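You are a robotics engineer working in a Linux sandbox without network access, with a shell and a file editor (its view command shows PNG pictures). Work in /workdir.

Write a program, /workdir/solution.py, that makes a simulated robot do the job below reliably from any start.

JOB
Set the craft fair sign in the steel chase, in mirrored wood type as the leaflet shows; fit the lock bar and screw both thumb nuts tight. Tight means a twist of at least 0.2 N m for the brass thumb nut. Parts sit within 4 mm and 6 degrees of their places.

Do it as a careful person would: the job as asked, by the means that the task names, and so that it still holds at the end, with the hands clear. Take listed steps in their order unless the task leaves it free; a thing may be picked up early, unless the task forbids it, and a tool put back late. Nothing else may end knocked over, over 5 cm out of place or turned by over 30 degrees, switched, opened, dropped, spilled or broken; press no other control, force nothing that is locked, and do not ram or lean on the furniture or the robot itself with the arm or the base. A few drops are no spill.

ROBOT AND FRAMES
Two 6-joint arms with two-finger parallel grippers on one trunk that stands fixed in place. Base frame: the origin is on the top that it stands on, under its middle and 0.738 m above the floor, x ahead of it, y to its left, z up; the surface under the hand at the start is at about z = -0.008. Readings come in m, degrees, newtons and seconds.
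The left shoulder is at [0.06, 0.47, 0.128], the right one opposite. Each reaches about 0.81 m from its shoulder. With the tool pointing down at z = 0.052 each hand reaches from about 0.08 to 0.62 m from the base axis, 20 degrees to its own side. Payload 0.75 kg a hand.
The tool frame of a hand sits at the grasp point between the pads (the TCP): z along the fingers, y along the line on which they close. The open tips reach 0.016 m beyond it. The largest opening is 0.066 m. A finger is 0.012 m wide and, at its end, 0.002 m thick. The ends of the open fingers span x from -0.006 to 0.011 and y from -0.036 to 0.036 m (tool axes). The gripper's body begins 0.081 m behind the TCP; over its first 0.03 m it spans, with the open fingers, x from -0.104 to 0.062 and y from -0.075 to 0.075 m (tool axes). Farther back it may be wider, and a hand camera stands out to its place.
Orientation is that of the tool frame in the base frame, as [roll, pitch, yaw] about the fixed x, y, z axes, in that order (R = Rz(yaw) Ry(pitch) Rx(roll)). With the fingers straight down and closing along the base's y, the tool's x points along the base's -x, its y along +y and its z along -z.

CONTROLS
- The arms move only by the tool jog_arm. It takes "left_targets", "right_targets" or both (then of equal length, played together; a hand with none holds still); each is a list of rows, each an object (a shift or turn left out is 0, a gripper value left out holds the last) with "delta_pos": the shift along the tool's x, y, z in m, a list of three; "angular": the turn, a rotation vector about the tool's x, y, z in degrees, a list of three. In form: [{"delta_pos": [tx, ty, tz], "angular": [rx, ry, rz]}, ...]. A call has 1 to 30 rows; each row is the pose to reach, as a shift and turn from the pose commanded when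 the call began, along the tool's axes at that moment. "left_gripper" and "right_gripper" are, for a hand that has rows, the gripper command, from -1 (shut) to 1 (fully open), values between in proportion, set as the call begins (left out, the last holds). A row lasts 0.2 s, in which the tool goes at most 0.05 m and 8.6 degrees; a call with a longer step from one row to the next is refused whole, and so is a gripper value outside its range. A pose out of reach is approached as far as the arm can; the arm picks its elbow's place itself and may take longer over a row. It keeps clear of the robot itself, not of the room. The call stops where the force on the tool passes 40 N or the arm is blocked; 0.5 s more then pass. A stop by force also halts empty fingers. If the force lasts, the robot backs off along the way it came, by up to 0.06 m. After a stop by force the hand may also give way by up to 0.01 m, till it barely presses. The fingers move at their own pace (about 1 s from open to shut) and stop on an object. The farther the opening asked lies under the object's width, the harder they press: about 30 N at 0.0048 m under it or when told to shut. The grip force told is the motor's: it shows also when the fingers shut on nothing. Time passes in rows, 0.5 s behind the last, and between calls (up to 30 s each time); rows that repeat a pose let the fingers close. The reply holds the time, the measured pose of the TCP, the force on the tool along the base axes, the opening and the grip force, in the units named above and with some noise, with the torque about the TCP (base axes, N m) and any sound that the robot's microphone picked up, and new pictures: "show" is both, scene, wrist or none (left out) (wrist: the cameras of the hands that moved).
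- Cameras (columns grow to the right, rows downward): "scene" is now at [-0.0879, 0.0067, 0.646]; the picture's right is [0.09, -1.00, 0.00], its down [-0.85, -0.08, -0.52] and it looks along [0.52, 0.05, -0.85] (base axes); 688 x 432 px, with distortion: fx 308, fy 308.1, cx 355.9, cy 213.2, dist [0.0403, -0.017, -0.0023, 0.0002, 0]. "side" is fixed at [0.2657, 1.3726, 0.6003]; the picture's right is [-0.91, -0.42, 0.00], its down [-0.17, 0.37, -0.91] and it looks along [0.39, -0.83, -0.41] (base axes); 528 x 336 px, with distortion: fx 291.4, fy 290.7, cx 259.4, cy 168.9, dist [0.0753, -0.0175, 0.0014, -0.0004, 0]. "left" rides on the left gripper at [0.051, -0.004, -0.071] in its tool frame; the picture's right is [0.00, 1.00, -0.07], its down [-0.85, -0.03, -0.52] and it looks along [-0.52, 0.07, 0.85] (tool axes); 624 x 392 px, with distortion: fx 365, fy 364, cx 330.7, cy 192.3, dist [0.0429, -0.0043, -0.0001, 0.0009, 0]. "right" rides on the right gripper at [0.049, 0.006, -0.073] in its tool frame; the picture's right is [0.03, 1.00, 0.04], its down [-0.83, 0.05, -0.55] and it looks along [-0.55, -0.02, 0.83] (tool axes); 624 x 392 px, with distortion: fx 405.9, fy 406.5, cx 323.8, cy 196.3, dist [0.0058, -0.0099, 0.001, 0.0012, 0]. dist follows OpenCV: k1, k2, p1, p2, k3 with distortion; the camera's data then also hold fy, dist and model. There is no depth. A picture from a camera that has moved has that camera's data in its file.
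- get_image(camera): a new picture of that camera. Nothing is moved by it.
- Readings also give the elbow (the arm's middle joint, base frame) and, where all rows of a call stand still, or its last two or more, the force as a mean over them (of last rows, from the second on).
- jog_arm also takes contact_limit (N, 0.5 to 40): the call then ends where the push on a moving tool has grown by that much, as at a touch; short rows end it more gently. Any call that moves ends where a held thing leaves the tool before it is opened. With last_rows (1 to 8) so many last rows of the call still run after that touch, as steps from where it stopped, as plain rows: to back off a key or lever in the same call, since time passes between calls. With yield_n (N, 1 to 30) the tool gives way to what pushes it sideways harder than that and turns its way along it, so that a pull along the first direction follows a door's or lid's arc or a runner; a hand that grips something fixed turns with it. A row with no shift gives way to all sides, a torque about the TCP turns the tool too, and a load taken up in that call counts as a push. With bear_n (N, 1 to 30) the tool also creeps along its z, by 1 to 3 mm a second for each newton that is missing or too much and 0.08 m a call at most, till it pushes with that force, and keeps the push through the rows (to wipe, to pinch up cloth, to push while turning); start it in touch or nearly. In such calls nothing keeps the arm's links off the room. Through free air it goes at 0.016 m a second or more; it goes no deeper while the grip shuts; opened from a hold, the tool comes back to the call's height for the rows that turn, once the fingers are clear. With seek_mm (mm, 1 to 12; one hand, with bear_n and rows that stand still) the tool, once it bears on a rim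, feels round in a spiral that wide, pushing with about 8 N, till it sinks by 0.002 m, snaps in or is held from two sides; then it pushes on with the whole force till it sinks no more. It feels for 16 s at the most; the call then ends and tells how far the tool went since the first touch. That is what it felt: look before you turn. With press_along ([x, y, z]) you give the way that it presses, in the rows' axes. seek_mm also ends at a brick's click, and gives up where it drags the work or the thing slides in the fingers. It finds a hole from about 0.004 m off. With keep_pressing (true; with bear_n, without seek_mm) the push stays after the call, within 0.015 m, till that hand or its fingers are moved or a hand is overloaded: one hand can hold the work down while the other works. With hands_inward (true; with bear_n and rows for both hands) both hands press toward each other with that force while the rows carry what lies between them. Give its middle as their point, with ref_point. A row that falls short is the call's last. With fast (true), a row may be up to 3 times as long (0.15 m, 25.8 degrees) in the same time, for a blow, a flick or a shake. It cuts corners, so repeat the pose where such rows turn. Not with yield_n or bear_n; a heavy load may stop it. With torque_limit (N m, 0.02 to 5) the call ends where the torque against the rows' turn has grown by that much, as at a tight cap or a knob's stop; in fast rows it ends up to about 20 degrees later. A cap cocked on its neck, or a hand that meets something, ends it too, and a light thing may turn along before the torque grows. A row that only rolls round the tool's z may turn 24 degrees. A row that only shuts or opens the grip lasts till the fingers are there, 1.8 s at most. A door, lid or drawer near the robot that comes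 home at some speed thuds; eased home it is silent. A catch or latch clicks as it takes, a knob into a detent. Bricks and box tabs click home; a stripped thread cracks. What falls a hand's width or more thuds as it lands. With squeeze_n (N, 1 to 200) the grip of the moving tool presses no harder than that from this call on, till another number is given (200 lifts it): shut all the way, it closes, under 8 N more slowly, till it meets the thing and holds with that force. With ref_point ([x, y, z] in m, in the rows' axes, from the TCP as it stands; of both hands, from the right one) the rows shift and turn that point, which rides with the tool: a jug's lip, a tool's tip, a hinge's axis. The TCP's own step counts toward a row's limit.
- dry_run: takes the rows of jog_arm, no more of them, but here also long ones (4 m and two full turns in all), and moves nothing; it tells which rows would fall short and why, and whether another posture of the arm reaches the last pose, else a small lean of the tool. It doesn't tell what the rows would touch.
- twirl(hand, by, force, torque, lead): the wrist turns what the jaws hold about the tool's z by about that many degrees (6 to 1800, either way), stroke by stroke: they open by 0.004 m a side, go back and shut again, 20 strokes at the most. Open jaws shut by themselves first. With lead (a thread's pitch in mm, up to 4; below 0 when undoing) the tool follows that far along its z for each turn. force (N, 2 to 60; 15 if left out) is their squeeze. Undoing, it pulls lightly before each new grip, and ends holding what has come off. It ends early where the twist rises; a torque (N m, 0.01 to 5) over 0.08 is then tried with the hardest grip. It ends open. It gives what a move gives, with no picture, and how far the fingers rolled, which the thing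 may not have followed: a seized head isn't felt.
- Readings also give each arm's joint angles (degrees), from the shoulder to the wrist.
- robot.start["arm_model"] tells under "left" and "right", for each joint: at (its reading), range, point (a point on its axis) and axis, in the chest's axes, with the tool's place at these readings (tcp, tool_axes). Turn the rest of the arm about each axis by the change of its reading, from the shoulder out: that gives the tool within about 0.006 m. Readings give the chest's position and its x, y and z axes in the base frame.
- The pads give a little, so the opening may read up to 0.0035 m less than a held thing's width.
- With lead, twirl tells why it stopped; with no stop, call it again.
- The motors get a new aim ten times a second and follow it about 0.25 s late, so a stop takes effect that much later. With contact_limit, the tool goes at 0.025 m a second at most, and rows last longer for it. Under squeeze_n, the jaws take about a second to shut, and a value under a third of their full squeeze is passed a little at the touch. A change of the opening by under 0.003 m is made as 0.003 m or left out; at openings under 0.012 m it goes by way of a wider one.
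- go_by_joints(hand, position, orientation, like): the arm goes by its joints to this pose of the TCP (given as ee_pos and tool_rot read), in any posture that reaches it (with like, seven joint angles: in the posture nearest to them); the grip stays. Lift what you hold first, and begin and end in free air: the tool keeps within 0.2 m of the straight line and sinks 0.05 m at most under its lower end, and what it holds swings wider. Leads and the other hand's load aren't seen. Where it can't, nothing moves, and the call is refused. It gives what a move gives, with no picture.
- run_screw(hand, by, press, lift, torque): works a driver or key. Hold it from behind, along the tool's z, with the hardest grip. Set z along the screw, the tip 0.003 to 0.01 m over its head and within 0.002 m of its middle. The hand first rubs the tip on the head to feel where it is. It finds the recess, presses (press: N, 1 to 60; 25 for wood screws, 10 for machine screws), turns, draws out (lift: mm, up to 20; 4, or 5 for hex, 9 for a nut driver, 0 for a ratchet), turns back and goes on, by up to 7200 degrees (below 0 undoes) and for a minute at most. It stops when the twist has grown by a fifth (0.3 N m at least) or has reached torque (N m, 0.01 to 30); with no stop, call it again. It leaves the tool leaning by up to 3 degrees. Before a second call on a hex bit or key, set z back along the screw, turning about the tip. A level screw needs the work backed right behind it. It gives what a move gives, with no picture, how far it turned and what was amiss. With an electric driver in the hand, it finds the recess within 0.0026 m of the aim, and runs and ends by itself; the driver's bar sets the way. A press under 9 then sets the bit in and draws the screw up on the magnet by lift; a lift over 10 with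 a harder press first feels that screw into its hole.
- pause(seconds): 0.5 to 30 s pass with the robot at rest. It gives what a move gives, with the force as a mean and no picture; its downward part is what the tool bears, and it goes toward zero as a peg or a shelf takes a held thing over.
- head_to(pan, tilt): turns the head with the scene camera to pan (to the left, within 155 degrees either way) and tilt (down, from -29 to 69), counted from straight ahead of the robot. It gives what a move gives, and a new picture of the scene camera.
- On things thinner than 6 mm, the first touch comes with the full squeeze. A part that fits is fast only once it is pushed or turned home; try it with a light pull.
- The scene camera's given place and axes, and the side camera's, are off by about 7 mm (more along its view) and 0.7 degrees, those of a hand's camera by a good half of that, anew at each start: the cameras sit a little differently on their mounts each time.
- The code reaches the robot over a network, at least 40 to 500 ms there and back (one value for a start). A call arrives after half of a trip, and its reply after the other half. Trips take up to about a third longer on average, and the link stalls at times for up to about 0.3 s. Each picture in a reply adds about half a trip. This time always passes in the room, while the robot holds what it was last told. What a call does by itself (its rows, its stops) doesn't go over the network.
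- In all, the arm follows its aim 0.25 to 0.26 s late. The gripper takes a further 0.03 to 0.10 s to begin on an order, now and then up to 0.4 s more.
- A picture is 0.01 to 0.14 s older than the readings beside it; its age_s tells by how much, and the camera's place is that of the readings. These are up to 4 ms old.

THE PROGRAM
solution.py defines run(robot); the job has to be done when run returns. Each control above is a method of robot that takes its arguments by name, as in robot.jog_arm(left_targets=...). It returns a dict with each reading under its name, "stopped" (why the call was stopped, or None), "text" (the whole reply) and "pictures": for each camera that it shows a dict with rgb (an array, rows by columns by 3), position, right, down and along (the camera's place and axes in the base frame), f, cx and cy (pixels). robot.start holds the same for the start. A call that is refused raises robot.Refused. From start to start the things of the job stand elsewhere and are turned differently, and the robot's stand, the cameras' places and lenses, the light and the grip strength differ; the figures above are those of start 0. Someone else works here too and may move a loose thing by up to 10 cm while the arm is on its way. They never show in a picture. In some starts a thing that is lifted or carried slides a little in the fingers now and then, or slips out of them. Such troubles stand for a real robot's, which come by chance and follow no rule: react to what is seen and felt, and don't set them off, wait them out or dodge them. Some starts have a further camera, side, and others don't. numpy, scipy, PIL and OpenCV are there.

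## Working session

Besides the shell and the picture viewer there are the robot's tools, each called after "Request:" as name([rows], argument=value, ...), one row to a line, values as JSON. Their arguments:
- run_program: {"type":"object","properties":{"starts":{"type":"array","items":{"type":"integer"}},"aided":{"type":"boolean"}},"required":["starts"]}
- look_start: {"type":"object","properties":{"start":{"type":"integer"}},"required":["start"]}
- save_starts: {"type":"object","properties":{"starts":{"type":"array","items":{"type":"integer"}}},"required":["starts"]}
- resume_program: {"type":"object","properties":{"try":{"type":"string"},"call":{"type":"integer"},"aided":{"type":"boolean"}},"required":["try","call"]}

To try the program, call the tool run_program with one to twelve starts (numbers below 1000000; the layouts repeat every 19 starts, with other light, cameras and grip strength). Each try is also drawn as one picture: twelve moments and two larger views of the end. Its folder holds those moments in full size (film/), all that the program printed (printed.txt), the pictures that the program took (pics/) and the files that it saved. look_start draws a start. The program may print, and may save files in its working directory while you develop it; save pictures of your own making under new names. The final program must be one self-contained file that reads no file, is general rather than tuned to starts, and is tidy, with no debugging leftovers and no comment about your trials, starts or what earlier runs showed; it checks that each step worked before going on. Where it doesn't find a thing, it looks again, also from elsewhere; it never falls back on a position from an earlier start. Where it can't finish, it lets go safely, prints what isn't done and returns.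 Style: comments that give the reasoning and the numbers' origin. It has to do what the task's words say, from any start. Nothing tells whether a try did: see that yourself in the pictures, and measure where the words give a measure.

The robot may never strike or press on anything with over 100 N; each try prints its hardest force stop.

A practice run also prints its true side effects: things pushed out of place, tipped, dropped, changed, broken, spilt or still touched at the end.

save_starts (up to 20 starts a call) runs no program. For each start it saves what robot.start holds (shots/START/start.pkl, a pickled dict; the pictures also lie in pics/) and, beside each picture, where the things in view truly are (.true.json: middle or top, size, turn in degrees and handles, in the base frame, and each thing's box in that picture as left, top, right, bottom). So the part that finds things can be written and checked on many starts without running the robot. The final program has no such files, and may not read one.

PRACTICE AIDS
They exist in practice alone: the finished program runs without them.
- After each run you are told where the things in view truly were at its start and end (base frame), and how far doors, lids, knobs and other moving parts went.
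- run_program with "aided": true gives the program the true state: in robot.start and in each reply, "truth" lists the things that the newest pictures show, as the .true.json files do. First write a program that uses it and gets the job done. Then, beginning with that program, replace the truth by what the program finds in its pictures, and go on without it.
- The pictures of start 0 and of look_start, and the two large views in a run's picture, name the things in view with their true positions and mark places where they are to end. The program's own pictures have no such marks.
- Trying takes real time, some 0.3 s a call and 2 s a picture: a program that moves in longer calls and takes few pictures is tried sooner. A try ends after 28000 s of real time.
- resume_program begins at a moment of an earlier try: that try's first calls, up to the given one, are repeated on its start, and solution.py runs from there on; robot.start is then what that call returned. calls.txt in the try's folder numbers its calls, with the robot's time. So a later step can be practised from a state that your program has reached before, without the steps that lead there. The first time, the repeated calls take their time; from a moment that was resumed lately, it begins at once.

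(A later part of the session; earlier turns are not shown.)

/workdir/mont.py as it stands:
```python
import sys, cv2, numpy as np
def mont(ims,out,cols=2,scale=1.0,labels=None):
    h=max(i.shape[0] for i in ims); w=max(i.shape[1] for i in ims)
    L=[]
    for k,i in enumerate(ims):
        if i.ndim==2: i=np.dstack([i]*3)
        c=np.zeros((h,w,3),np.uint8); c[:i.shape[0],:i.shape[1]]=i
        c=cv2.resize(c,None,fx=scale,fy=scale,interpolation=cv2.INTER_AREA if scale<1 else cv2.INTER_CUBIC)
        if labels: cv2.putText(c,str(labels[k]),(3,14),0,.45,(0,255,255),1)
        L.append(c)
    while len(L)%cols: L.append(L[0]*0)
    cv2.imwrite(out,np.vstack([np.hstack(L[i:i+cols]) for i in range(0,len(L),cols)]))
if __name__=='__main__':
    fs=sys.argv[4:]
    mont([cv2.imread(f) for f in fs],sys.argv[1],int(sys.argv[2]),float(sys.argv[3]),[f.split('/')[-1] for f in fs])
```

```bash
cd /workdir && cat src/50_parts* dev/ed.py dev/sum.sh dev/x.py dev/mkstate.py; ls runs | tail -20
```

```text
# ------------------------------------------------------------------------------------------------
# The parts
# ------------------------------------------------------------------------------------------------

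# The line as the leaflet shows it, from left to right with the rail at the top. Type reads
# backward, so it prints CRAFT * FAIR. The leaflet's steps (FAIR, flower, CRAFT) run the same way.
LINE = "RIAF*TFARC"

# All sizes below are measured in close pictures. A set is larger or smaller by some percent as a
# whole; that scale is measured on the chase.
BLOCK_LENGTH, BLOCK_WOOD, BLOCK_TOP = 34, 19.5, 22
BLOCK_WIDTHS = {"R": 26.5, "I": 13.15, "A": 28.3, "F": 20.85, "*": 31.2, "T": 22.7, "C": 24.6}
# In the chase's frame x points to the rail and y to the start of the line.
CHASE_HALF = (39.65, 181.3)
PLATE_TOP, RAIL_TOP, RAIL_FACE, END_BLOCK_FACE, SLOT_END = 8.7, 18.3, 21.4, -10.9, 122.85
STUD_X, STUD_Y, STUD_TOP, STUD_RADIUS = -24.35, 162.5, 31.15, 3
BAR_HALF, BAR_TOP, BAR_HOLE = (10.42, 179.45), 11.3, 3.3
# The nut's width is over the ridges of its knurl; its radius is that of the mean outline. It stands
# on a plain boss.
NUT_WIDTH, NUT_RADIUS, NUT_TOP, NUT_HOLE, BOSS_RADIUS, BOSS_TOP = 23.3, 11.25, 15, 3.08, 7.7, 4.5


def arc(middle, radii, first, last):
    return [(middle + radii[0] * np.cos(a), radii[1] * np.sin(a)) for a in np.radians(np.linspace(first, last, 17))]


def petals():
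    petal = ((-30, 8.4), (-19, 11.1), (-12, 12.7), (-5, 13.7), (5, 13.7), (12, 12.7), (19, 11.1))
    return [(-r * np.sin((a + k) * DEGREE), r * np.cos((a + k) * DEGREE)) for k in range(0, 360, 60) for a, r in petal]


# The raised, mirrored signs, y toward the letter's top: rims run anticlockwise, holes clockwise.
GLYPHS = {
    "R": [[(11.2, 14.5), (-2, 14.5), (-5.2, 14), (-7.9, 12.3), (-9.7, 9.4), (-10.1, 5.2), (-9.5, 2.2), (-7.9, -0.3),
           (-4.8, -2.7), (-11.1, -14.5), (-5.6, -14.5), (0.1, -3.4), (6.3, -3.4), (6.3, -14.5), (11.2, -14.5)],
          [(-4, 9), (-1.4, 10), (6.3, 10), (6.3, 1.2), (-2, 1.2), (-4.4, 2.8), (-5.1, 6.1)]],
    "I": [[(3.65, 14.5), (-3.65, 14.5), (-3.65, -14.5), (3.65, -14.5)]],
    "A": [[(3, 14.5), (-3, 14.5), (-12.1, -14.5), (-7.1, -14.5), (-4.9, -7), (4.9, -7), (7.1, -14.5), (12.1, -14.5)],
          [(0, 9.7), (3.7, -2.5), (-3.7, -2.5)]],
    "F": [[(8.3, 14.5), (-8.3, 14.5), (-8.3, 10), (3.8, 10), (3.8, 0.8), (-7.9, 0.8), (-7.9, -3.7), (3.8, -3.7),
           (3.8, -14.5), (8.3, -14.5)]],
    "*": [petals()],
    "T": [[(9.3, 14.5), (-9.3, 14.5), (-9.3, 10), (-2.3, 10), (-2.3, -14.5), (2.3, -14.5), (2.3, 10), (9.3, 10)]],
    "C": [arc(-0.65, (11.1, 14.8), -152.6, 152.6) + arc(-0.65, (6.7, 10.3), 150, -150)],
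}


def box_lines(low, high, eye):
    """The edges of a box that belong to a face turned to the eye."""
    bounds = np.array([low, high], float)
    facing = np.array([eye < bounds[0], eye > bounds[1]])
    lines = []
    for along, one, other in ((0, 1, 2), (1, 2, 0), (2, 0, 1)):
        for i, j in itertools.product((0, 1), repeat=2):
            if facing[i, one] or facing[j, other]:
                line = bounds.copy()
                line[:, one], line[:, other] = bounds[i, one], bounds[j, other]
                lines.append(line)
    return lines


def join_outlines(plain, dark=()):
    """Points, tangents, and whether it is dark to their left, of both kinds of sampled outlines."""
    points, tangents = (np.vstack(column) for column in zip(*plain, *dark))
    return points, tangents, np.arange(len(points)) >= sum(len(piece[0]) for piece in plain)


class Block:
    """Like the other shapes, it has its origin in the middle of its underside.

    Grips are the lines along which the fingers may close, each with the width there. Let go at a
    lean of up to rights_itself degrees, a part falls flat: that is well short of its tipping point.
    """

    def __init__(self, sign):
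        self.sign, self.width = sign, BLOCK_WIDTHS[sign]
        self.name = "flower" if sign == "*" else f"letter {sign}"
        self.ways = (0, 180) if sign in "I*" else (0,)
        self.high = np.array([self.width / 2, BLOCK_LENGTH / 2, BLOCK_WOOD])
        self.low = self.high * (-1, -1, 0)
        self.boxes = [(self.low, self.high + (BLOCK_TOP - BLOCK_WOOD) * Z)]
        self.grips = (Y, BLOCK_LENGTH), (X, self.width)
        self.rights_itself = np.arctan2(self.width, BLOCK_TOP) / DEGREE - 10
        loops = [np.c_[loop, np.zeros(len(loop))] for loop in GLYPHS[sign]]
        self.rim, self.tangents = sample_lines([(loop[k - 1], loop[k]) for loop in loops for k in range(len(loop))], 1.2)
        self.print = np.zeros((400, 400), np.uint8)
        cv2.fillPoly(self.print, [(10 * loop[:, :2] + 200).round().astype(np.int32) for loop in loops], 1)

    def inked(self, points):
        cells = np.clip(10 * points[..., :2] + 200.5, 0, 399).astype(int)
        return self.print[cells[..., 1], cells[..., 0]]

    def outline(self, eye):
        # The sign's walls are dark too: where one faces the eye, the wood begins at its foot.
        wall = (np.cross(self.tangents, Z) * (eye - self.rim)).sum(axis=1) > 0
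        sign = self.rim + np.outer(np.where(wall, BLOCK_WOOD, BLOCK_TOP), Z), self.tangents
        legible = unit(eye - BLOCK_TOP * Z)[2] > 0.35
        return join_outlines([sample_lines(box_lines(self.low, self.high, eye), 2.5)], [sign] * int(legible))


class Chase:
    name = "chase"
    boxes = [np.array(box) for box in (
        ((-CHASE_HALF[0], -CHASE_HALF[1], 0), (*CHASE_HALF, PLATE_TOP)),
        ((RAIL_FACE, -CHASE_HALF[1], 0), (*CHASE_HALF, RAIL_TOP)),
        ((END_BLOCK_FACE, SLOT_END, 0), (*CHASE_HALF, RAIL_TOP)),
        ((END_BLOCK_FACE, -CHASE_HALF[1], 0), (CHASE_HALF[0], -SLOT_END, RAIL_TOP)),
        *(((STUD_X - STUD_RADIUS, y - STUD_RADIUS, 0), (STUD_X + STUD_RADIUS, y + STUD_RADIUS, STUD_TOP))
          for y in (STUD_Y, -STUD_Y)))]

    @staticmethod
    def outline(eye):
        x, y = CHASE_HALF
        top = [(x, 0), (x, y), (END_BLOCK_FACE, y), (END_BLOCK_FACE, SLOT_END), (RAIL_FACE, SLOT_END), (RAIL_FACE, 0)]
        plate = [(-x, 0), (-x, y), (END_BLOCK_FACE, y)]
        half = np.array([((*a, z), (*b, z)) for path, z in ((top, RAIL_TOP), (plate, PLATE_TOP))
                         for a, b in zip(path, path[1:])])
        return join_outlines([sample_lines([*half, *(half * (1, -1, 1))], 3)])


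class Bar:
    """The bar, with its origin so far along it from its middle."""

    name = "lock bar"
    grips = (X, 2 * BAR_HALF[0]), (Z, BAR_TOP)
    rights_itself = 52

    def __init__(self, origin):
        self.low = np.array([-BAR_HALF[0], -BAR_HALF[1] - origin, 0])
        self.high = np.array([BAR_HALF[0], BAR_HALF[1] - origin, BAR_TOP])
        self.boxes = [(self.low, self.high)]
        self.holes = STUD_Y - origin, -STUD_Y - origin

    def outline(self, eye):
        mouths = [np.array([0, y, BAR_TOP * (eye[2] > 0)]) for y in self.holes]
        holes = [sample_circle(mouth, BAR_HOLE, 24) for mouth in mouths if abs(unit(eye - mouth)[2]) > 0.4]
        return join_outlines([sample_lines(box_lines(self.low, self.high, eye), 3)], holes)


class Nut:
    name = "thumb nut"
    boxes = [np.array([(-NUT_RADIUS, -NUT_RADIUS, 0), (NUT_RADIUS, NUT_RADIUS, NUT_TOP)])]
    grips = [(turn(Z, yaw)[:3, 0], NUT_WIDTH) for yaw in range(0, 180, 30)]
    rights_itself = 22

    @staticmethod
    def outline(eye):
        steep = unit(eye - NUT_TOP / 2 * Z)[2]
        top, bottom = (sample_circle(z * Z, NUT_RADIUS, 40) for z in (NUT_TOP, BOSS_TOP))
        holes = [sample_circle(NUT_TOP * (steep > 0) * Z, NUT_HOLE, 20)] * int(abs(steep) > 0.5)
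        if steep > 0.5:
            return join_outlines([top], holes)

        def half(circle, side):
            return tuple(column[side * circle[0][:, :2] @ eye[:2] > 0] for column in circle)

        # Otherwise little but its silhouette stands out.
        aside = NUT_RADIUS * unit(np.cross(Z, eye))
        flanks = sample_lines([(side + BOSS_TOP * Z, side + NUT_TOP * Z) for side in (aside, -aside)], 1.2 + 5 * steep**2)
        rims = [half(top, 1 if steep < 0 else -1), half(sample_circle(0 * Z, BOSS_RADIUS, 28), -1 if -0.5 < steep < 0 else 1)]
        return join_outlines([flanks, *rims, half(bottom, -1 if steep < -0.5 else 1)], holes)


BLOCKS = {sign: Block(sign) for sign in GLYPHS}
CHASE, BAR, BAR_END, NUT = Chase(), Bar(0), Bar(STUD_Y), Nut()


@dataclass(eq=False)
class Part:
    """A shape at a pose. Support is the share of its outline that the pictures bore out.

    Of an unread block only the wood has been seen, and on which side its sign is. Of a packed one
    only the sign counts, as its neighbours hide its edges.
    """

    shape: object
    pose: np.ndarray
    scale: float
    support: float = 0
    unread: bool = False
    packed: bool = False

    def point(self, nominal):
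        return carry(self.pose, self.scale * np.array(nominal))

    @property
    def middle(self):
        return self.point(np.mean(self.shape.boxes[0], axis=0))

    @property
    def face(self):
        """The middle of its top."""
        return self.point(self.shape.boxes[0][1] * Z)

    def body(self, spacing=1000):
        """Points that fill its main box; just the corners if no spacing is given."""
        return self.point(lattice(*self.shape.boxes[0], spacing))

    @property
    def lean(self):
        return angle(self.pose[:3, 2], Z)

    def legible(self, view):
        return isinstance(self.shape, Block) and not self.unread and unit(view.eye - self.face) @ self.pose[:3, 2] > 0.6

    def showing(self, views):
        return [view for view in views if view.shows(self.body(10)).mean() > 0.7 and unit(view.eye - self.middle)[2] > 0.3]

    def distance(self, points):
        local = carry(inverse(self.pose), points)
        return np.min([box_distance(local, self.scale * low, self.scale * high) for low, high in self.shape.boxes], axis=0)

    def outline(self, view):
        """The part of its outline that lies in the free part of a picture."""
        points, tangents, rising = self.shape.outline(carry(inverse(self.pose), view.eye) / self.scale)
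        shown = view.shows(self.point(points)) & ~np.where(rising, self.unread, self.packed)
        return self.point(points[shown]), tangents[shown] @ self.pose[:3, :3].T, rising[shown]


# How far a part may be from its first guess: along and about (degrees) its own axes, and in scale.
LYING = (10, 10, 0, 0, 0, 10, 0)
ON_SIDE = (0, 10, 10, 10, 0, 0, 0)
ON_END = (10, 0, 10, 0, 10, 0, 0)
UPRIGHT = (10, 10, 5, 0, 0, 10, 0)
STEADY = (4, 4, 4, 4, 4, 4, 0)
LOOSE = (10, 10, 10, 15, 15, 15, 0)
ON_STUD = (0.4, 0.4, 4, 1, 1, 0.2, 0)
RESIZED = (10, 10, 0, 0, 0, 10, 0.05)


def fit(part, views, freedom=LYING, reaches=(3, 2, 1, 0.7)):
    """The part moved till its outline lies on the pictures' edges, sought within reaches (mm)."""
    guess, part = part, replace(part, support=0)
    axes = np.eye(7)
    axes[:6, :6] = np.kron(np.eye(2), part.pose[:3, :3])
    spread = np.maximum(freedom, 1e-5) * np.repeat([1, DEGREE, 1], (3, 3, 1))
    stiffness = axes / spread**2 @ axes.T
    for reach in reaches:
        rows = []
        for view in views:
            points, tangents, rising = part.outline(view)
            if len(points) < 12:
                continue
            within = max(2, round(reach * view.focal[0] / np.median(norm(points - view.eye, axis=1))))
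            pixels, normals, weights = view.edges(points, tangents, rising, within)
            errors, slopes = view.pulls(points, pixels, normals)
            levers = points - part.pose[:3, 3]
            slopes = np.c_[slopes, np.cross(levers, slopes), (levers * slopes).sum(axis=1)]
            rows.append(np.c_[weights, errors / within, slopes / within])
        if not rows:
            return replace(guess, support=0)
        rows = np.vstack(rows)
        weights, errors, slopes = rows[:, 0], rows[:, 1], rows[:, 2:]
        drift = np.r_[gap(guess.pose, part.pose), part.scale - guess.scale]
        step, _ = robust_step(errors, slopes, weights, 0.2, stiffness, drift)
        support = np.mean(weights * np.exp(-((errors - slopes @ step) / 0.5) ** 2))
        part = replace(part, pose=nudge(part.pose, step), scale=part.scale + step[6], support=support)
    return part


def best(parts):
    return max(parts, key=lambda part: part.support, default=None)


def distinct(parts, distance, merit=lambda part: part.support):
    """The best of each group of parts that lie on one spot."""
    kept = []
    for part in sorted(parts, key=merit, reverse=True):
        if all(norm(part.middle - other.middle) > distance for other in kept):
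            kept.append(part)
    return kept
def sub(f,a,b):
    import glob;f=glob.glob(f'/workdir/src/{f}*')[0] if '/' not in f else f
    s=open(f).read(); assert s.count(a)==1,(f,a,s.count(a)); open(f,'w').write(s.replace(a,b))
def between(f,a,b,new):
    import glob;f=glob.glob(f'/workdir/src/{f}*')[0] if '/' not in f else f
    s=open(f).read(); i=s.index(a); j=s.index(b,i) if b else len(s); open(f,'w').write(s[:i]+new+s[j:])
#!/bin/bash
# sum.sh run...: the notable lines of runs
for r in "$@"; do for d in /workdir/runs/$r; do echo "== $(basename $d) $(cat $d/printed.txt | cut -c1-60) | pecks $(grep -ac 'on stud' $d/notes.txt) search $(grep -ac 'search' $d/notes.txt) moves $(grep -ac ' move ' $d/notes.txt) strokes $(grep -ac 'stroke' $d/notes.txt) | $(awk '/twist/{printf "%s ",$3} /move thumb/{printf "/ "}' $d/notes.txt)"
grep -aE "GONE|PUT|MISS|  >|LOST|WAY|SLIP|REFUSED|None|False \[ ?0\.|CHASE|Error" $d/notes.txt | grep -av "torque grew" | cut -c1-${W:-130} | head -${N:-12}; done; done
def main(robot):
    shop=resumed(robot);bench=shop.bench;rig=shop.rig;arm=shop.arms[0]
    T=moved(aligned(arm.pose,arm.pose[:3,2],-Z),-np.array([-.08,-.41,2.57])+[.05,-1.2,-2.1])
    def tr(tag):
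        r=rig.reply
        note(tag,r['time'],(arm.pose@shift(0,0,22))[:3,3]-(T@shift(0,0,22))[:3,3],round(angle(arm.pose[:3,2],-Z),1),'F',r['left_ft_force'],[(t['centre'],t.get('tilt')) for t in r.get('truth',[]) if 'nut' in t['name'] or 'chase' in t['name']][:2])
    for off in ((2.5,0),(0,2.5),(-1.5,0),(0,-1.5),(.7,.7),(0,0)):
        o=np.r_[off,0]
        arm.glide(moved(arm.pose,16*Z),pace=2);arm.regain_command()
        arm.glide(moved(T,o+3*Z),pace=2);rig.settle({arm:moved(T,o+2*Z)},.4);tr('over')
        rig.jog({arm:3*[arm.command]},bear_n=5,seek_mm=3,show='wrist');arm.lose_command();tr('sought')
run=recorded(main)
# mkstate.py run call -> dev/state.py with resumed(robot), the program's state after that call
exec(open('/workdir/dev/lib.py').read())
import base64
at=replay(sys.argv[1]);n=int(sys.argv[2]);s=at.snap(n+1);c=at.R[n][2]['snap'][2] if n+1<len(at.R) else s[2]
open('/workdir/dev/state.py','w').write(f'''def resumed(robot):
    import base64
    shop=Shop(robot);restore(shop,*_pickle.loads(base64.b64decode({base64.b64encode(pickle.dumps((s,c)))!r})));return shop
''')
014_start4
015_start4
016_start4
017_start4
018_start0
018_start4
019_start0
019_start4
020_start0
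020_start4
021_start2
021_start4
021_start5
021_start6
022_start10
022_start12
022_start14
022_start15
022_start16
022_start7
```

```bash
cd /workdir && cat dev/tr.py dev/rec.py | head -120; grep -an "lock bar" runs/022_start10/notes.txt | head; tail -40 runs/022_start10/notes.txt | cut -c1-200
```

```text
# tr.py run name first last: true poses in the board's frame
exec(open('/workdir/dev/lib.py').read())
R=records(sys.argv[1]);I=inverse(truth_board(int(sys.argv[1].split('start')[1])));last=None
b=[t for _,_,r in R if isinstance(r,dict) for t in r.get('truth') or [] if 'board' in t['name']][0];I[2,3]=-1000*b['foot_top_z'][1]
for n,(_,_,r) in enumerate(R):
    if int(sys.argv[3])<=n<=int(sys.argv[4]) and isinstance(r,dict) and r['pictures']:
        s=' | '.join(f"{carry(I,1000*np.array(t['centre'])).round(1)} yaw {t.get('yaw')} tilt {t.get('tilt')}" for t in r.get('truth') or [] if sys.argv[2] in t['name'])
        if s and s!=last: print(n,s);last=s
# ---- development only: records every call for offline replay
import pickle as _pickle, traceback as _traceback, time as _time
np.set_printoptions(precision=2,suppress=True,linewidth=200)
_SHOP=[];_init=Shop.__init__
def _i2(s,r): _init(s,r);_SHOP[:]=[s]
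Shop.__init__=_i2
def snapshot(shop):
    return ([(getattr(p.shape,'sign',p.shape.name),p.pose.copy(),p.scale,p.support) for p in shop.bench.parts],
            [(a.locator.state.copy(),copy.copy(a.locator.covariance),a.locator.mount,a.locator.last_reading) for a in shop.arms],
            [(a.command,a.in_step,a in shop.parked) for a in shop.arms])
class Recorder:
    def __init__(s,robot):
        s.robot=robot;s.start=robot.start;s.Refused=robot.Refused;s.f=open('rec.pkl','wb');s.n=0;s.put('start',{},robot.start)
    def put(s,name,kw,r):
        if isinstance(r,dict):
            r=dict(r);r['pictures']={k:{**p,'rgb':cv2.imencode('.png',p['rgb'])[1]} for k,p in (r.get('pictures') or {}).items() if k in('left','right')}
            r['snap']=snapshot(_SHOP[0]) if _SHOP else None
        _pickle.dump((name,kw,r),s.f);s.f.flush()
    def __getattr__(s,name):
        def f(**kw):
            s.n+=1
            if s.n>globals().get('CALL_LIMIT',1100): raise _Enough
            try: r=getattr(s.robot,name)(**kw)
            except s.robot.Refused as e: s.put(name,kw,str(e));note('REFUSED',name,str(e)[:200]);raise
            s.put(name,kw,r);s.t=r.get('time',0)
            extra=[l for l in r['text'].split('\n') if not l.startswith(('time','left_','right_','chest','head pan','left joints','right joints','picture','image','stops so far'))]
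            if r.get('stopped') or extra: note('  >',name,' / '.join(extra)[:600] or r['stopped'])
            return r
        return f
class _Enough(BaseException): pass
_REC=[];_LOG=[]
def note(*a):
    _LOG[0].write(f'{_REC[0].n} '+' '.join('%.2f'%x if isinstance(x,float) else str(x) for x in a)+'\n');_LOG[0].flush()
def six(d): return np.round(np.r_[d[:3],d[3:6]/DEGREE],2)
def recorded(main):
    def run(robot):
        _REC[:]=[Recorder(robot)];_LOG[:]=[open('notes.txt','w')];t=_time.time()
        try: main(_REC[0])
        except _Enough: print('call limit')
        except Exception: note(_traceback.format_exc());raise
        finally:
            if _SHOP: _pickle.dump(snapshot(_SHOP[0]),open('last.pkl','wb'))
            note('end: sim',_REC[0].__dict__.get('t'),'real',_time.time()-t,'cpu',_time.process_time())
    return run
def restore(shop,snap,cmds=None):
    b=shop.bench
    for k,pose,sc,su in snap[0]:
        b.parts.append(Part({'chase':CHASE,'lock bar':BAR,'thumb nut':NUT,**BLOCKS}[k],pose.copy(),sc,su))
    for a,l in zip(shop.arms,snap[1]): a.locator.state,a.locator.covariance,a.locator.mount,a.locator.last_reading=copy.deepcopy(l);a.locator.calibrated=True
    for a,(c,i,p) in zip(shop.arms,cmds or snap[2]):
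        a.command,a.in_step=c,i
        if p: shop.parked.add(a)
run=recorded(run)
144:281 move lock bar [-191.   -3.   -1.] 90 left False [56. 44.  9.] tilt 0 38
162:320 move lock bar [-147.   -2.   11.] 90 left False [-130.    0.    9.] tilt 0 38
171:338 move lock bar [-137.   19.   23.] 11 left False [-125.   15.    0.] tilt 11 0
180:352 move lock bar [-146.    6.   11.] 90 left False [56. 44.  9.] tilt 0 38
198:391 move lock bar [-132.   72.   11.] 90 left False [56. 30.  9.] tilt 0 39
325   shut -0.7 [-0.88  0.5   0.05] 26.6
328   held [ 0.16  0.64  8.2  -3.3  -0.99 -0.03] 0.99
332   placed True [-0.3   3.91  4.81 -0.05 40.42  0.84]
334   chase [-0.18  0.19  0.01] 0.95 173
336   chase [-0.   -0.22 -0.03] 0.89 202
338   chase [ 0.06 -0.06  0.03] 0.93 161
338 inspected [-0.21 -0.35 -0.    0.06] [-0.38 -0.47 -0.    0.02] [-0.59 -0.57 -0.    0.13] [-0.63 -0.65 -0.    0.23] [-0.77 -0.24 -0.    0.04] [-0.66 -0.26 -0.    0.23] [-0.83 -0.23 -0.    0.16] [-0.
338 move lock bar [-137.   19.   23.] 11 left False [-125.   15.    0.] tilt 11 0
340   GONE
342   chase [-0.06  0.28 -0.04] 0.94 159
344   chase [0.09 0.16 0.02] 0.92 204
346   chase [ 0.06 -0.43  0.02] 0.91 179
346 inspected [-0.45 -0.08 -0.    0.04] [-0.6  -0.18 -0.    0.03] [-0.78 -0.31 -0.    0.01] [-0.75 -0.41 -0.    0.09] [-0.97 -0.44 -0.    0.08] [-0.86 -0.44 -0.    0.07] [-1.02 -0.55 -0.    0.15] [-0.
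348 search [-38. -68.   0.]
350 search [ -18. -116.    0.]
352 search [-96. -74.   0.]
352 move lock bar [-146.    6.   11.] 90 left False [56. 44.  9.] tilt 0 38
356   down [-0.82  0.21  0.61]
357   shut -0.7 [-0.41  0.4   0.62] 27.2
360   held [ 0.13  0.66  8.87 -3.32 -2.23  0.01] 0.98
364   placed True [-12.19   5.11 -12.94   0.15  51.5    0.96]
366   chase [-0.06  0.25  0.03] 0.95 172
368   chase [-0.12 -0.2  -0.06] 0.90 199
370   chase [ 0.04 -0.05  0.03] 0.93 164
370 inspected [-0.21 -0.32 -0.    0.07] [-0.41 -0.47 -0.    0.06] [-0.57 -0.58 -0.    0.06] [-0.61 -0.65 -0.    0.2 ] [-0.74 -0.27 -0.    0.1 ] [-0.62 -0.27 -0.    0.1 ] [-0.79 -0.25 -0.    0.14] [-0.
376   end None None
377   end None None
381   chase [ 0.02  0.27 -0.  ] 0.91 159
383   chase [0.01 0.21 0.01] 0.91 191
385   chase [ 0.08 -0.51  0.01] 0.92 183
385 inspected [-0.3  -0.14 -0.    0.16] [-0.4  -0.19 -0.    0.03] [-0.58 -0.31 -0.    0.15] [-0.65 -0.43 -0.    0.05] [-0.84 -0.55 -0.    0.33] [-0.7  -0.55 -0.    0.02] [-0.88 -0.65 -0.    0.14] [-0.
387 search [-38. -66.   0.]
389 search [ -18. -116.    0.]
391 search [-96. -78.   0.]
391 move lock bar [-132.   72.   11.] 90 left False [56. 30.  9.] tilt 0 39
395   down [-0.89  1.11 -0.24]
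397   shut -0.7 [ 0.2   0.19 -0.15] 26.8
400   held [-0.03 -0.84 -4.61 -2.69  0.65  0.02] 0.92
404   placed True [ 1.76 -0.75 -8.7   1.77 51.47 -0.87]
405 end: sim 1029.80 real 923.18 cpu 62.01
```

```bash
cd /workdir && cat dev/t_plan.py dev/t_hard.py dev/lib.py; cat src/10_geometry.py | grep -A1 "^def " | grep -v "^--" | cut -c1-140
```

```text
# plans the whole job on the true layouts, without a robot
exec(open('/workdir/dev/lib.py').read())
NOTES=False
def truth_shop(s):
    class Rb: start=pickle.load(open(f'/workdir/shots/{s}/start.pkl','rb'))
    shop=Shop(Rb);B=truth_board(s)
    if B is None: B=shift(*{1:(350,83,3),5:(365,83,11)}[s])
    for a in shop.arms: a.locator.state[:4]=*B[:3,3],np.arctan2(B[1,0],B[0,0]);a.locator.mount=View(Rb.start['pictures'][a.name],a.reading,66).camera
    T=things(s);sc=[t for t in T if 'chase' in t['name']][0]['size'][0]/.3626;I=inverse(B)
    for t in T:
        n=t['name'];sh=CHASE if 'chase' in n else BAR if 'bar' in n else NUT if 'nut' in n else BLOCKS['*'] if 'flower' in n else BLOCKS[n.split()[1].upper()] if 'letter' in n else None
        if not sh: continue
        c=carry(I,np.array(t['centre'])*1000);R=(I@turn(Z,t['yaw']+90*(sh in(CHASE,BAR))))[:3,:3]
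        if t['tilt']>2:
            out=np.eye(3)[(abs(c[:2])-BOARD).argmax()]*np.sign(c)
            if t['tilt']>80: R=turn(Z,np.degrees(np.arctan2(out[1],out[0]))+(0 if sh is BAR else 30))[:3,:3]
            R=spin(np.cross(Z,out)*t['tilt']*DEGREE)@R
        p=Part(sh,frame(R,0),sc);p.pose[:3,3]=c-p.middle
        if t['tilt']<2: p.pose[2,3]=ground(c)
        shop.bench.parts.append(p)
    return shop
def lay(bench,move):
    part=move.part;part.pose=move.target
    if not move.chase:
        part.pose=toppled(part).pose
    return move.arm.name[0]+''.join(str(round(angle(t[:3,2],-Z)))+'/' for t in (move.tool,move.there())).replace('0/0/','',int(angle(move.tool[:3,2],-Z)<1))+('' if move.chase else str(tuple(int(x) for x in part.middle[:2])).replace(' ',''))
def plan(shop,part,goal,direct):
    o='';b=shop.bench
    for k in range(4):
        try: m=direct(b,part) or staging_move(shop,part,goal,direct)
        except Stuck: return o+'STUCK%s'%carry(inverse(shop.base),part.middle).round()
        if isinstance(m,list): return o+' '.join(lay(b,x) for x in m)
        o+=lay(b,m)
        if m.chase: return o
    return o+'LOOP'
if __name__=='__main__':
  for s in map(int,sys.argv[1:] or range(19)):
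    shop=truth_shop(s);b=shop.bench;out=[];t0=time.time()
    for i,sign in enumerate(LINE):
        line=b.line
        blk=min([x for x in b.of(BLOCKS[sign]) if x not in line],key=lambda x:norm(x.middle-b.place(i)[:3,3]),default=None)
        if not blk: out.append(sign+':?');continue
        out.append(sign+':'+plan(shop,blk,b.place(i)[:3,3],lambda on,p:setting_move(on,shop.arms,p,i)));blk.pose=b.place(i)
    bar=b.of(BAR)[0];out.append('bar:'+plan(shop,bar,bar_seat(b).middle,lambda on,p:bar_moves(on,shop.arms,p)));bar.pose=bar_seat(b).pose
    for side in (1,-1):
        top=stud_top(b,side);nut=min([n for n in b.of(NUT) if n is not nut_on(b,-side)],key=lambda n:norm(n.middle-top)-norm(n.middle-stud_top(b,-side)),default=None)
        if not nut: out.append('nut:?');continue
        out.append('nut:'+plan(shop,nut,top,lambda on,p:nut_move(on,shop.arms,p,side)))
        arm=min(shop.arms,key=lambda a:a.stretch(top));t=nut_tool(nut,0)@shift(0,0,7);j=arm.rough_joints(t);j[5]=0
        out.append('%s%d/%d/%.1f'%(arm.name[0],arm.stretch(top),joint_room(j),min(b.room(arm,t@turn(Z,a),36,[nut]) for a in range(0,360,30))))
    print(s,' '.join(out),'%.0fs'%(time.time()-t0))
exec(open('/workdir/dev/t_plan.py').read().split("if __name__")[0])
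def seen_shop(run,s):
    f=f'v/parts_{s}.pkl';shop=truth_shop(s);b=shop.bench
    if not os.path.exists(f):
        V,L=cached(run);V=[v for v in V if getattr(v,'ok',True)]
        ch=find_chase([v for v in V if v.tag=='survey']);b.parts=list(filter(None,[ch,find_bar([v for v in V if v.tag=='survey'],ch.scale),*find_nuts(V,ch.scale)]));b.note_small_parts(V,shop.base)
        pickle.dump([(getattr(p.shape,'sign',p.shape.name),p.pose,p.scale,p.support) for p in b.parts],open(f,'wb'))
    b.parts=[Part({'chase':CHASE,'lock bar':BAR,'thumb nut':NUT,**BLOCKS}[k],*r) for k,*r in pickle.load(open(f,'rb'))]
    return shop
if __name__=='__main__':
  for run,s in OLD[1:]:
    shop=seen_shop(run,s);b=shop.bench
    for p in list(b.parts):
        if p.lean>8:
            print(s,p.shape.name,p.middle,carry(inverse(shop.base),p.middle),'x',p.pose[:3,0],'y',p.pose[:3,1],'z',p.pose[:3,2],len(rightings(b,shop.arms,p)),end=' ')
            if p.shape is BAR: print(plan(shop,p,bar_seat(b).middle,lambda on,p:bar_moves(on,shop.arms,p)))
            else: i=LINE.rindex(p.shape.sign);print(plan(shop,p,b.place(i)[:3,3],lambda on,p:setting_move(on,shop.arms,p,i)))
import glob,pickle,time,sys,os
sys.path.insert(0,'/workdir')
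for _f in sorted(glob.glob('/workdir/src/*.py')): exec(compile(open(_f).read(),_f,'exec'))
from mont import mont
from lay import things
np.set_printoptions(precision=2,suppress=True,linewidth=200)
SIDES={'left':1,'right':-1}
def rpose(r,h): return frame(Rotation.from_euler('xyz',r[h+'_tool_rot'],degrees=True).as_matrix(),1000*np.array(r[h+'_ee_pos']))
def truth_board(s):
    for k in (s%19,s%19+19,s%19+38):
        b=[t for t in things(k) if 'board' in t['name']]
        if b: b=b[0];return shift(*np.array([*b['centre'][:2],b['foot_top_z'][1]])*1000)@turn(Z,b['yaw']+90)
def oldviews(run,tags=('survey',)):
    st,log=pickle.load(open(f'/workdir/runs/{run}/log.pkl','rb')); out=[];L={}
    for h in SIDES:
        V=[]
        for l in log:
            if l['h']==h and l['r'].get('pictures') and h in l['r']['pictures'] and l['tag'] in set(tags)|{'survey'}:
                v=View(l['r']['pictures'][h],rpose(l['r'],h),1000*l['r'][h+'_width']);v.tag=l['tag'];v.h=h;v.truth=l['r'].get('truth',[]);V.append(v)
        L[h]=Locator(Linkage(SIDES[h])); assert L[h].calibrate([v for v in V if v.tag=='survey'])
        for v in V:
            if v.tag!='survey': v.ok=L[h].locate(v)
        out+=V
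    return out,L
def sixfmt(d): return np.round(np.r_[d[:3],d[3:6]/DEGREE],2)
def draw(v,P=(),k=1,gain=1.3,col=(0,0,255),im=None):
    if im is None: im=cv2.resize(np.clip(v.rgb*gain,0,255).astype(np.uint8)[...,::-1],None,fx=k,fy=k,interpolation=cv2.INTER_CUBIC)
    if len(P):
        for u in (v.project(np.array(P,float))+.5)*k:
            if 0<=u[0]<im.shape[1] and 0<=u[1]<im.shape[0]: im[int(u[1]),int(u[0])]=col
    return im
def crop(v,im,P,r,k=1):
    u=v.project(np.array(P,float))*k; return cv2.getRectSubPix(im,(2*r,2*r),(int(u[0])+.5,int(u[1])+.5))
OLD=[('005_start0',0),('005_start2',2),('005_start5',5),('008_start6',6),('008_start7',7),('008_start10',10),('008_start12',12),('008_start15',15),('008_start16',16)]
def yawof(p): return np.degrees(np.arctan2(p.pose[1,0],p.pose[0,0]))
def cached(run):
    f=f'/workdir/v/views_{run}.pkl'
    if not os.path.exists(f):
        V,L=oldviews(run,('tilted','oblique','close'))
        for v in V: v.__dict__.pop('tint',None)
        pickle.dump((V,L),open(f,'wb'))
    return pickle.load(open(f,'rb'))
def tparts(s,T=None):
    I=inverse(truth_board(s)); b=np.degrees(np.arctan2(I[1,0],I[0,0]))
    return [(t['name'],carry(I,np.array(t['centre'])*1000),t['yaw']+b,t['tilt']) for t in (T or things(s)) if 'yaw' in t]
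def six(d): return sixfmt(d)
def note(*a):
    if NOTES: print(*('%.2f'%x if isinstance(x,float) else x for x in a))
NOTES=True
def records(run):
    out=[];f=open(glob.glob(f'/workdir/runs/{run}/rec.pkl')[0],'rb')
    while True:
        try: out.append(pickle.load(f))
        except (EOFError,pickle.UnpicklingError): return out
def decode(r): return {**r,'pictures':{k:{**p,'rgb':cv2.imdecode(p['rgb'],1)} for k,p in r['pictures'].items()}}
class Halt(BaseException): pass
class Replay:
    class Refused(Exception): pass
    def __init__(s,R,stop): s.R=R;s.n=0;s.stop=stop;s.start=decode(R[0][2])
    def __getattr__(s,name):
        def f(**kw):
            s.n+=1
            if s.n>s.stop or s.n>=len(s.R): raise Halt
            n,k,r=s.R[s.n]
            if n!=name or set(k)!=set(kw): print('diverged at',s.n);raise Halt
            if isinstance(r,str): raise s.Refused(r)
            return decode(r)
        return f
_src=open('/workdir/dev/rec.py').read();exec(_src[_src.index('def restore'):_src.index('run=recorded(run)')])
def replay(run):
    """at(n): the view of picture call n with the program's state before it (.shop, .bench)."""
    d=glob.glob(f'/workdir/runs/{run}')[0];R=records(run)
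    def snap(n): return next((r['snap'] for _,_,r in R[n:] if isinstance(r,dict) and r['snap'] and r['snap'][0]),None) or pickle.load(open(d+'/last.pkl','rb'))
    def shop_at(n,k=None):
        shop=Shop(Replay(R,0));shop.rig.reply=R[n][2];restore(shop,snap(k or n));return shop
    def at(n,h=None):
        r=decode(R[n][2]);h=h or list(r['pictures'])[0];i=h=='right';v=View(r['pictures'][h],rpose(r,h),1000*r[h+'_width'])
        v.shop=shop_at(n);v.bench=v.shop.bench;v.arm=v.shop.arms[i];v.ok=v.arm.locator.locate(v);v.tool=v.arm.pose;v.h=h;v.n=n;v.truth=r.get('truth',[]);return v
    at.calls=[n for n,(_,_,r) in enumerate(R) if n and isinstance(r,dict) and r['pictures']];at.R=R;at.shop=shop_at;at.snap=snap
    return at
def frame(axes, origin):
    pose = np.eye(4)
def shift(x, y, z):
    return frame(np.eye(3), (x, y, z))
def spin(vector):
    return cv2.Rodrigues(np.array(vector, float))[0]
def turn(axis, degrees):
    return frame(spin(axis * degrees * DEGREE), 0)
def carry(pose, points):
    """Points given in a pose's own axes, in the frame that the pose is given in."""
def moved(pose, offset):
    return frame(pose[:3, :3], pose[:3, 3] + offset)
def nudge(pose, step):
    """A step is a shift and a turn (radians) about the pose's own origin, in the parent's axes."""
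def gap(start, end):
    """The step from one pose to another."""
def apart(one, other):
    """The distance and the angle, in degrees, between two poses."""
def unit(vectors):
    return vectors / np.maximum(norm(vectors, axis=-1, keepdims=True), 1e-12)
def angle(one, other):
    return np.arccos(np.clip(unit(one) @ unit(other), -1, 1)) / DEGREE
def aligned(pose, direction, wanted):
    """The pose turned the shortest way about its origin so that a direction becomes another."""
def box_distance(points, low, high):
    """How far points lie outside a box; negative inside."""
def lattice(low, high, spacing):
    """Points that fill a box, its faces and corners included."""
def sample_lines(lines, spacing):
    """Points along straight lines, clear of the corners, and the lines' directions there."""
def sample_circle(centre, radius, count):
    around = np.linspace(0, 2 * np.pi, count, endpoint=False)
```

```bash
cd /workdir && python3 dev/tr.py 022_start10 bar 270 405; sed -n 140,165p runs/022_start10/notes.txt | cut -c1-160; cat dev/ov.py; cat dev/cmdlog.py; ls runs/022_start10 runs/022_start10/film
```

```text
275 [-192.   -3.   -1.] yaw -90.0 tilt 90
289 [-143.   -2.   60.] yaw -89.0 tilt 52
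293 [-147.   -2.   11.] yaw -91.0 tilt 90
328 [-143.   10.   59.] yaw -90.0 tilt 54
332 [-146.    9.   11.] yaw -91.0 tilt 90
360 [-130.   73.   58.] yaw -90.0 tilt 53
364 [-133.   73.   11.] yaw -91.0 tilt 90
400 [-125.  108.   65.] yaw -92.0 tilt 52
404 [-119.  108.    6.] yaw -92.0 tilt 0
277   chase [-0.28 -0.4  -0.05] 0.92 157
279   chase [-0.08  0.04 -0.07] 0.91 192
281   chase [ 0.2  -0.3   0.05] 0.93 182
281 inspected [-0.24 -0.13 -0.    0.15] [-0.35 -0.18 -0.    0.04] [-0.53 -0.32 -0.    0.06] [-0.61 -0.48 -0.    0.14] [-0.85 -0.3  -0.    0.22] [-0.74 -0.24 -0.
281 move lock bar [-191.   -3.   -1.] 90 left False [56. 44.  9.] tilt 0 38
285   down [-0.39  0.24  0.46]
286   shut -0.7 [0.22 1.24 0.57] 27.1
289   held [ 0.08  0.85  7.72 -3.39 -1.78 -0.05] 0.97
293   placed True [-11.71   6.09 -12.31  -0.42  51.5    0.65]
295   chase [-0.14  0.09  0.01] 0.94 173
297   chase [-0.03 -0.06 -0.03] 0.87 202
299   chase [ 0.11 -0.06  0.01] 0.92 161
299 inspected [-0.24 -0.24 -0.    0.03] [-0.4  -0.36 -0.    0.  ] [-0.63 -0.45 -0.    0.08] [-0.65 -0.49 -0.    0.18] [-0.73 -0.19 -0.    0.01] [-0.63 -0.25 -0.
305   end [-5.38 -4.61  2.13 -0.85  1.54  0.8 ] 0.63
306   end None None
310   chase [0.01 0.27 0.04] 0.93 158
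312   chase [-0.13  0.14 -0.06] 0.91 190
314   chase [ 0.21 -0.37  0.04] 0.92 179
314 inspected [-0.24 -0.14 -0.    0.03] [-0.34 -0.23 -0.    0.03] [-0.55 -0.33 -0.    0.12] [-0.6  -0.49 -0.    0.12] [-0.89 -0.42 -0.    0.29] [-0.75 -0.37 -0.
316 search [-38. -66.   0.]
318 search [ -16. -114.    0.]
320 search [-98. -66.   0.]
320 move lock bar [-147.   -2.   11.] 90 left False [-130.    0.    9.] tilt 0 38
324   down [-0.89  0.31  0.73]
325   shut -0.7 [-0.88  0.5   0.05] 26.6
328   held [ 0.16  0.64  8.2  -3.3  -0.99 -0.03] 0.99
# ov.py run cols scale n...: pictures with the outlines of all parts as known AFTER the call
exec(open('/workdir/dev/lib.py').read())
NOTES=False
at=replay(sys.argv[1]);ims=[];lab=[]
for n in map(int,sys.argv[4:]):
    n=max(c for c in at.calls if c<=n);v=at(n);im=draw(v)
    for p in at.shop(n,n+1).bench.parts:
        for u in v.project(p.outline(v)[0]): cv2.circle(im,(int(u[0]+.5),int(u[1]+.5)),1,(0,255,0),-1)
    ims.append(im);lab.append(f'{n} {v.h} {v.ok}')
mont(ims,'v/a.png',int(sys.argv[2]),float(sys.argv[3]),lab)
# cmdlog.py run first last: commanded and read joints, forces
exec(open('/workdir/dev/lib.py').read())
R=records(sys.argv[1]);a,b=int(sys.argv[2]),int(sys.argv[3])
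L={h:Linkage(s) for h,s in SIDES.items()}
C={h:rpose(R[0][2],h) for h in L}
for n,(name,k,r) in enumerate(R):
    if not n or isinstance(r,str): continue
    hs=[]
    if name=='go_by_joints':
        C[k['hand']]=frame(Rotation.from_euler('xyz',k['orientation'],degrees=True).as_matrix(),1000*np.array(k['position']));hs=[k['hand']]
    elif name=='jog_arm':
        for h in L:
            if h+'_targets' in k:
                t=k[h+'_targets'][-1];hs.append(h)
                C[h]=C[h]@frame(spin(np.array(t['angular'])*DEGREE),1000*np.array(t['delta_pos']))
                if r['stopped']: C[h]=rpose(r,h)
    elif 'hand' in k: hs=[k['hand']]
    if a<=n<=b:
        for h in hs:
            P=rpose(r,h);q=L[h].joints(P);c=L[h].joints(C[h]);sag,tr=Linkage.friction(q)
            print(n,h[0],len(k.get(h+'_targets',[])),'t%.1f'%r['time'],'pos',P[:3,3],'cmd-pos',C[h][:3,3]-P[:3,3],'lead/trail',(c-q+sag)/tr,'F',np.array(r[h+'_ft_force']),'w %.1f'%(1000*r[h+'_width']),'STOP' if r['stopped'] else '')
runs/022_start10:
calls.txt
film
film.png
last.pkl
notes.txt
pics
printed.txt
rec.pkl
solution.py

runs/022_start10/film:
00_0s.png
01_31s.png
02_81s.png
03_128s.png
04_193s.png
05_247s.png
06_346s.png
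07_432s.png
08_597s.png
09_740s.png
10_963s.png
11_1030s.png
```

```bash
cd /workdir && python3 dev/cmdlog.py 022_start10 286 293 | cut -c1-200; python3 dev/ov.py 022_start10 3 0.7 283 289 293 328 332 400
```

```text
286 l 2 t719.0 pos [172.5 154.   27.6] cmd-pos [ 0.58 -4.31  5.8 ] lead/trail [ 0.66  0.04 -0.02  0.47 -0.83  0.98] F [-0.7  0.7 -0.3] w 11.2 
287 l 10 t721.7 pos [171.3 154.6  83.7] cmd-pos [ 1.28 -6.58 11.92] lead/trail [ 1.04 -0.76 -1.54 -0.22  0.28  2.2 ] F [-0.7 -0.5 -6.6] w 11.2 
288 l 10 t724.5 pos [236.4 154.3  85.3] cmd-pos [ 1.56 -4.43  4.9 ] lead/trail [ 0.54  1.1  -1.19  2.62  0.77 -1.1 ] F [-6.6  6.6 -0.6] w 11.2 
289 l 1 t725.4 pos [236.5 154.4  85.4] cmd-pos [ 1.72 -1.97  7.37] lead/trail [ 0.1   0.01  0.02  0.05 -0.09  0.04] F [-0.3 -1.3 -2.4] w 11.2 
290 l 13 t728.9 pos [242.3 153.2  42.7] cmd-pos [ 2.37 -4.77  3.8 ] lead/trail [ 0.7   1.26 -1.5   1.73  0.75  0.19] F [-3.9  3.   1.6] w 11.2 
291 l 2 t730.0 pos [242.5 153.4  42.6] cmd-pos [ 2.23 -2.64  7.73] lead/trail [-0.06  0.02  0.02  0.67  0.09 -0.52] F [ 2.  -1.7 -1.3] w 24.0 
292 l 11 t732.9 pos [243.  154.3  86. ] cmd-pos [-1.66 -1.75 11.82] lead/trail [ 1.06 -0.7   0.61  2.48  2.01  1.36] F [ 6.9 -7.  -3.1] w 24.0 
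293 l 1 t733.8 pos [243.  154.5  85.9] cmd-pos [ 1.82 -2.02  7.81] lead/trail [-0.02 -0.02 -0.    0.3  -0.12  0.48] F [ 2.5 -2.5 -0.4] w 24.0 
```

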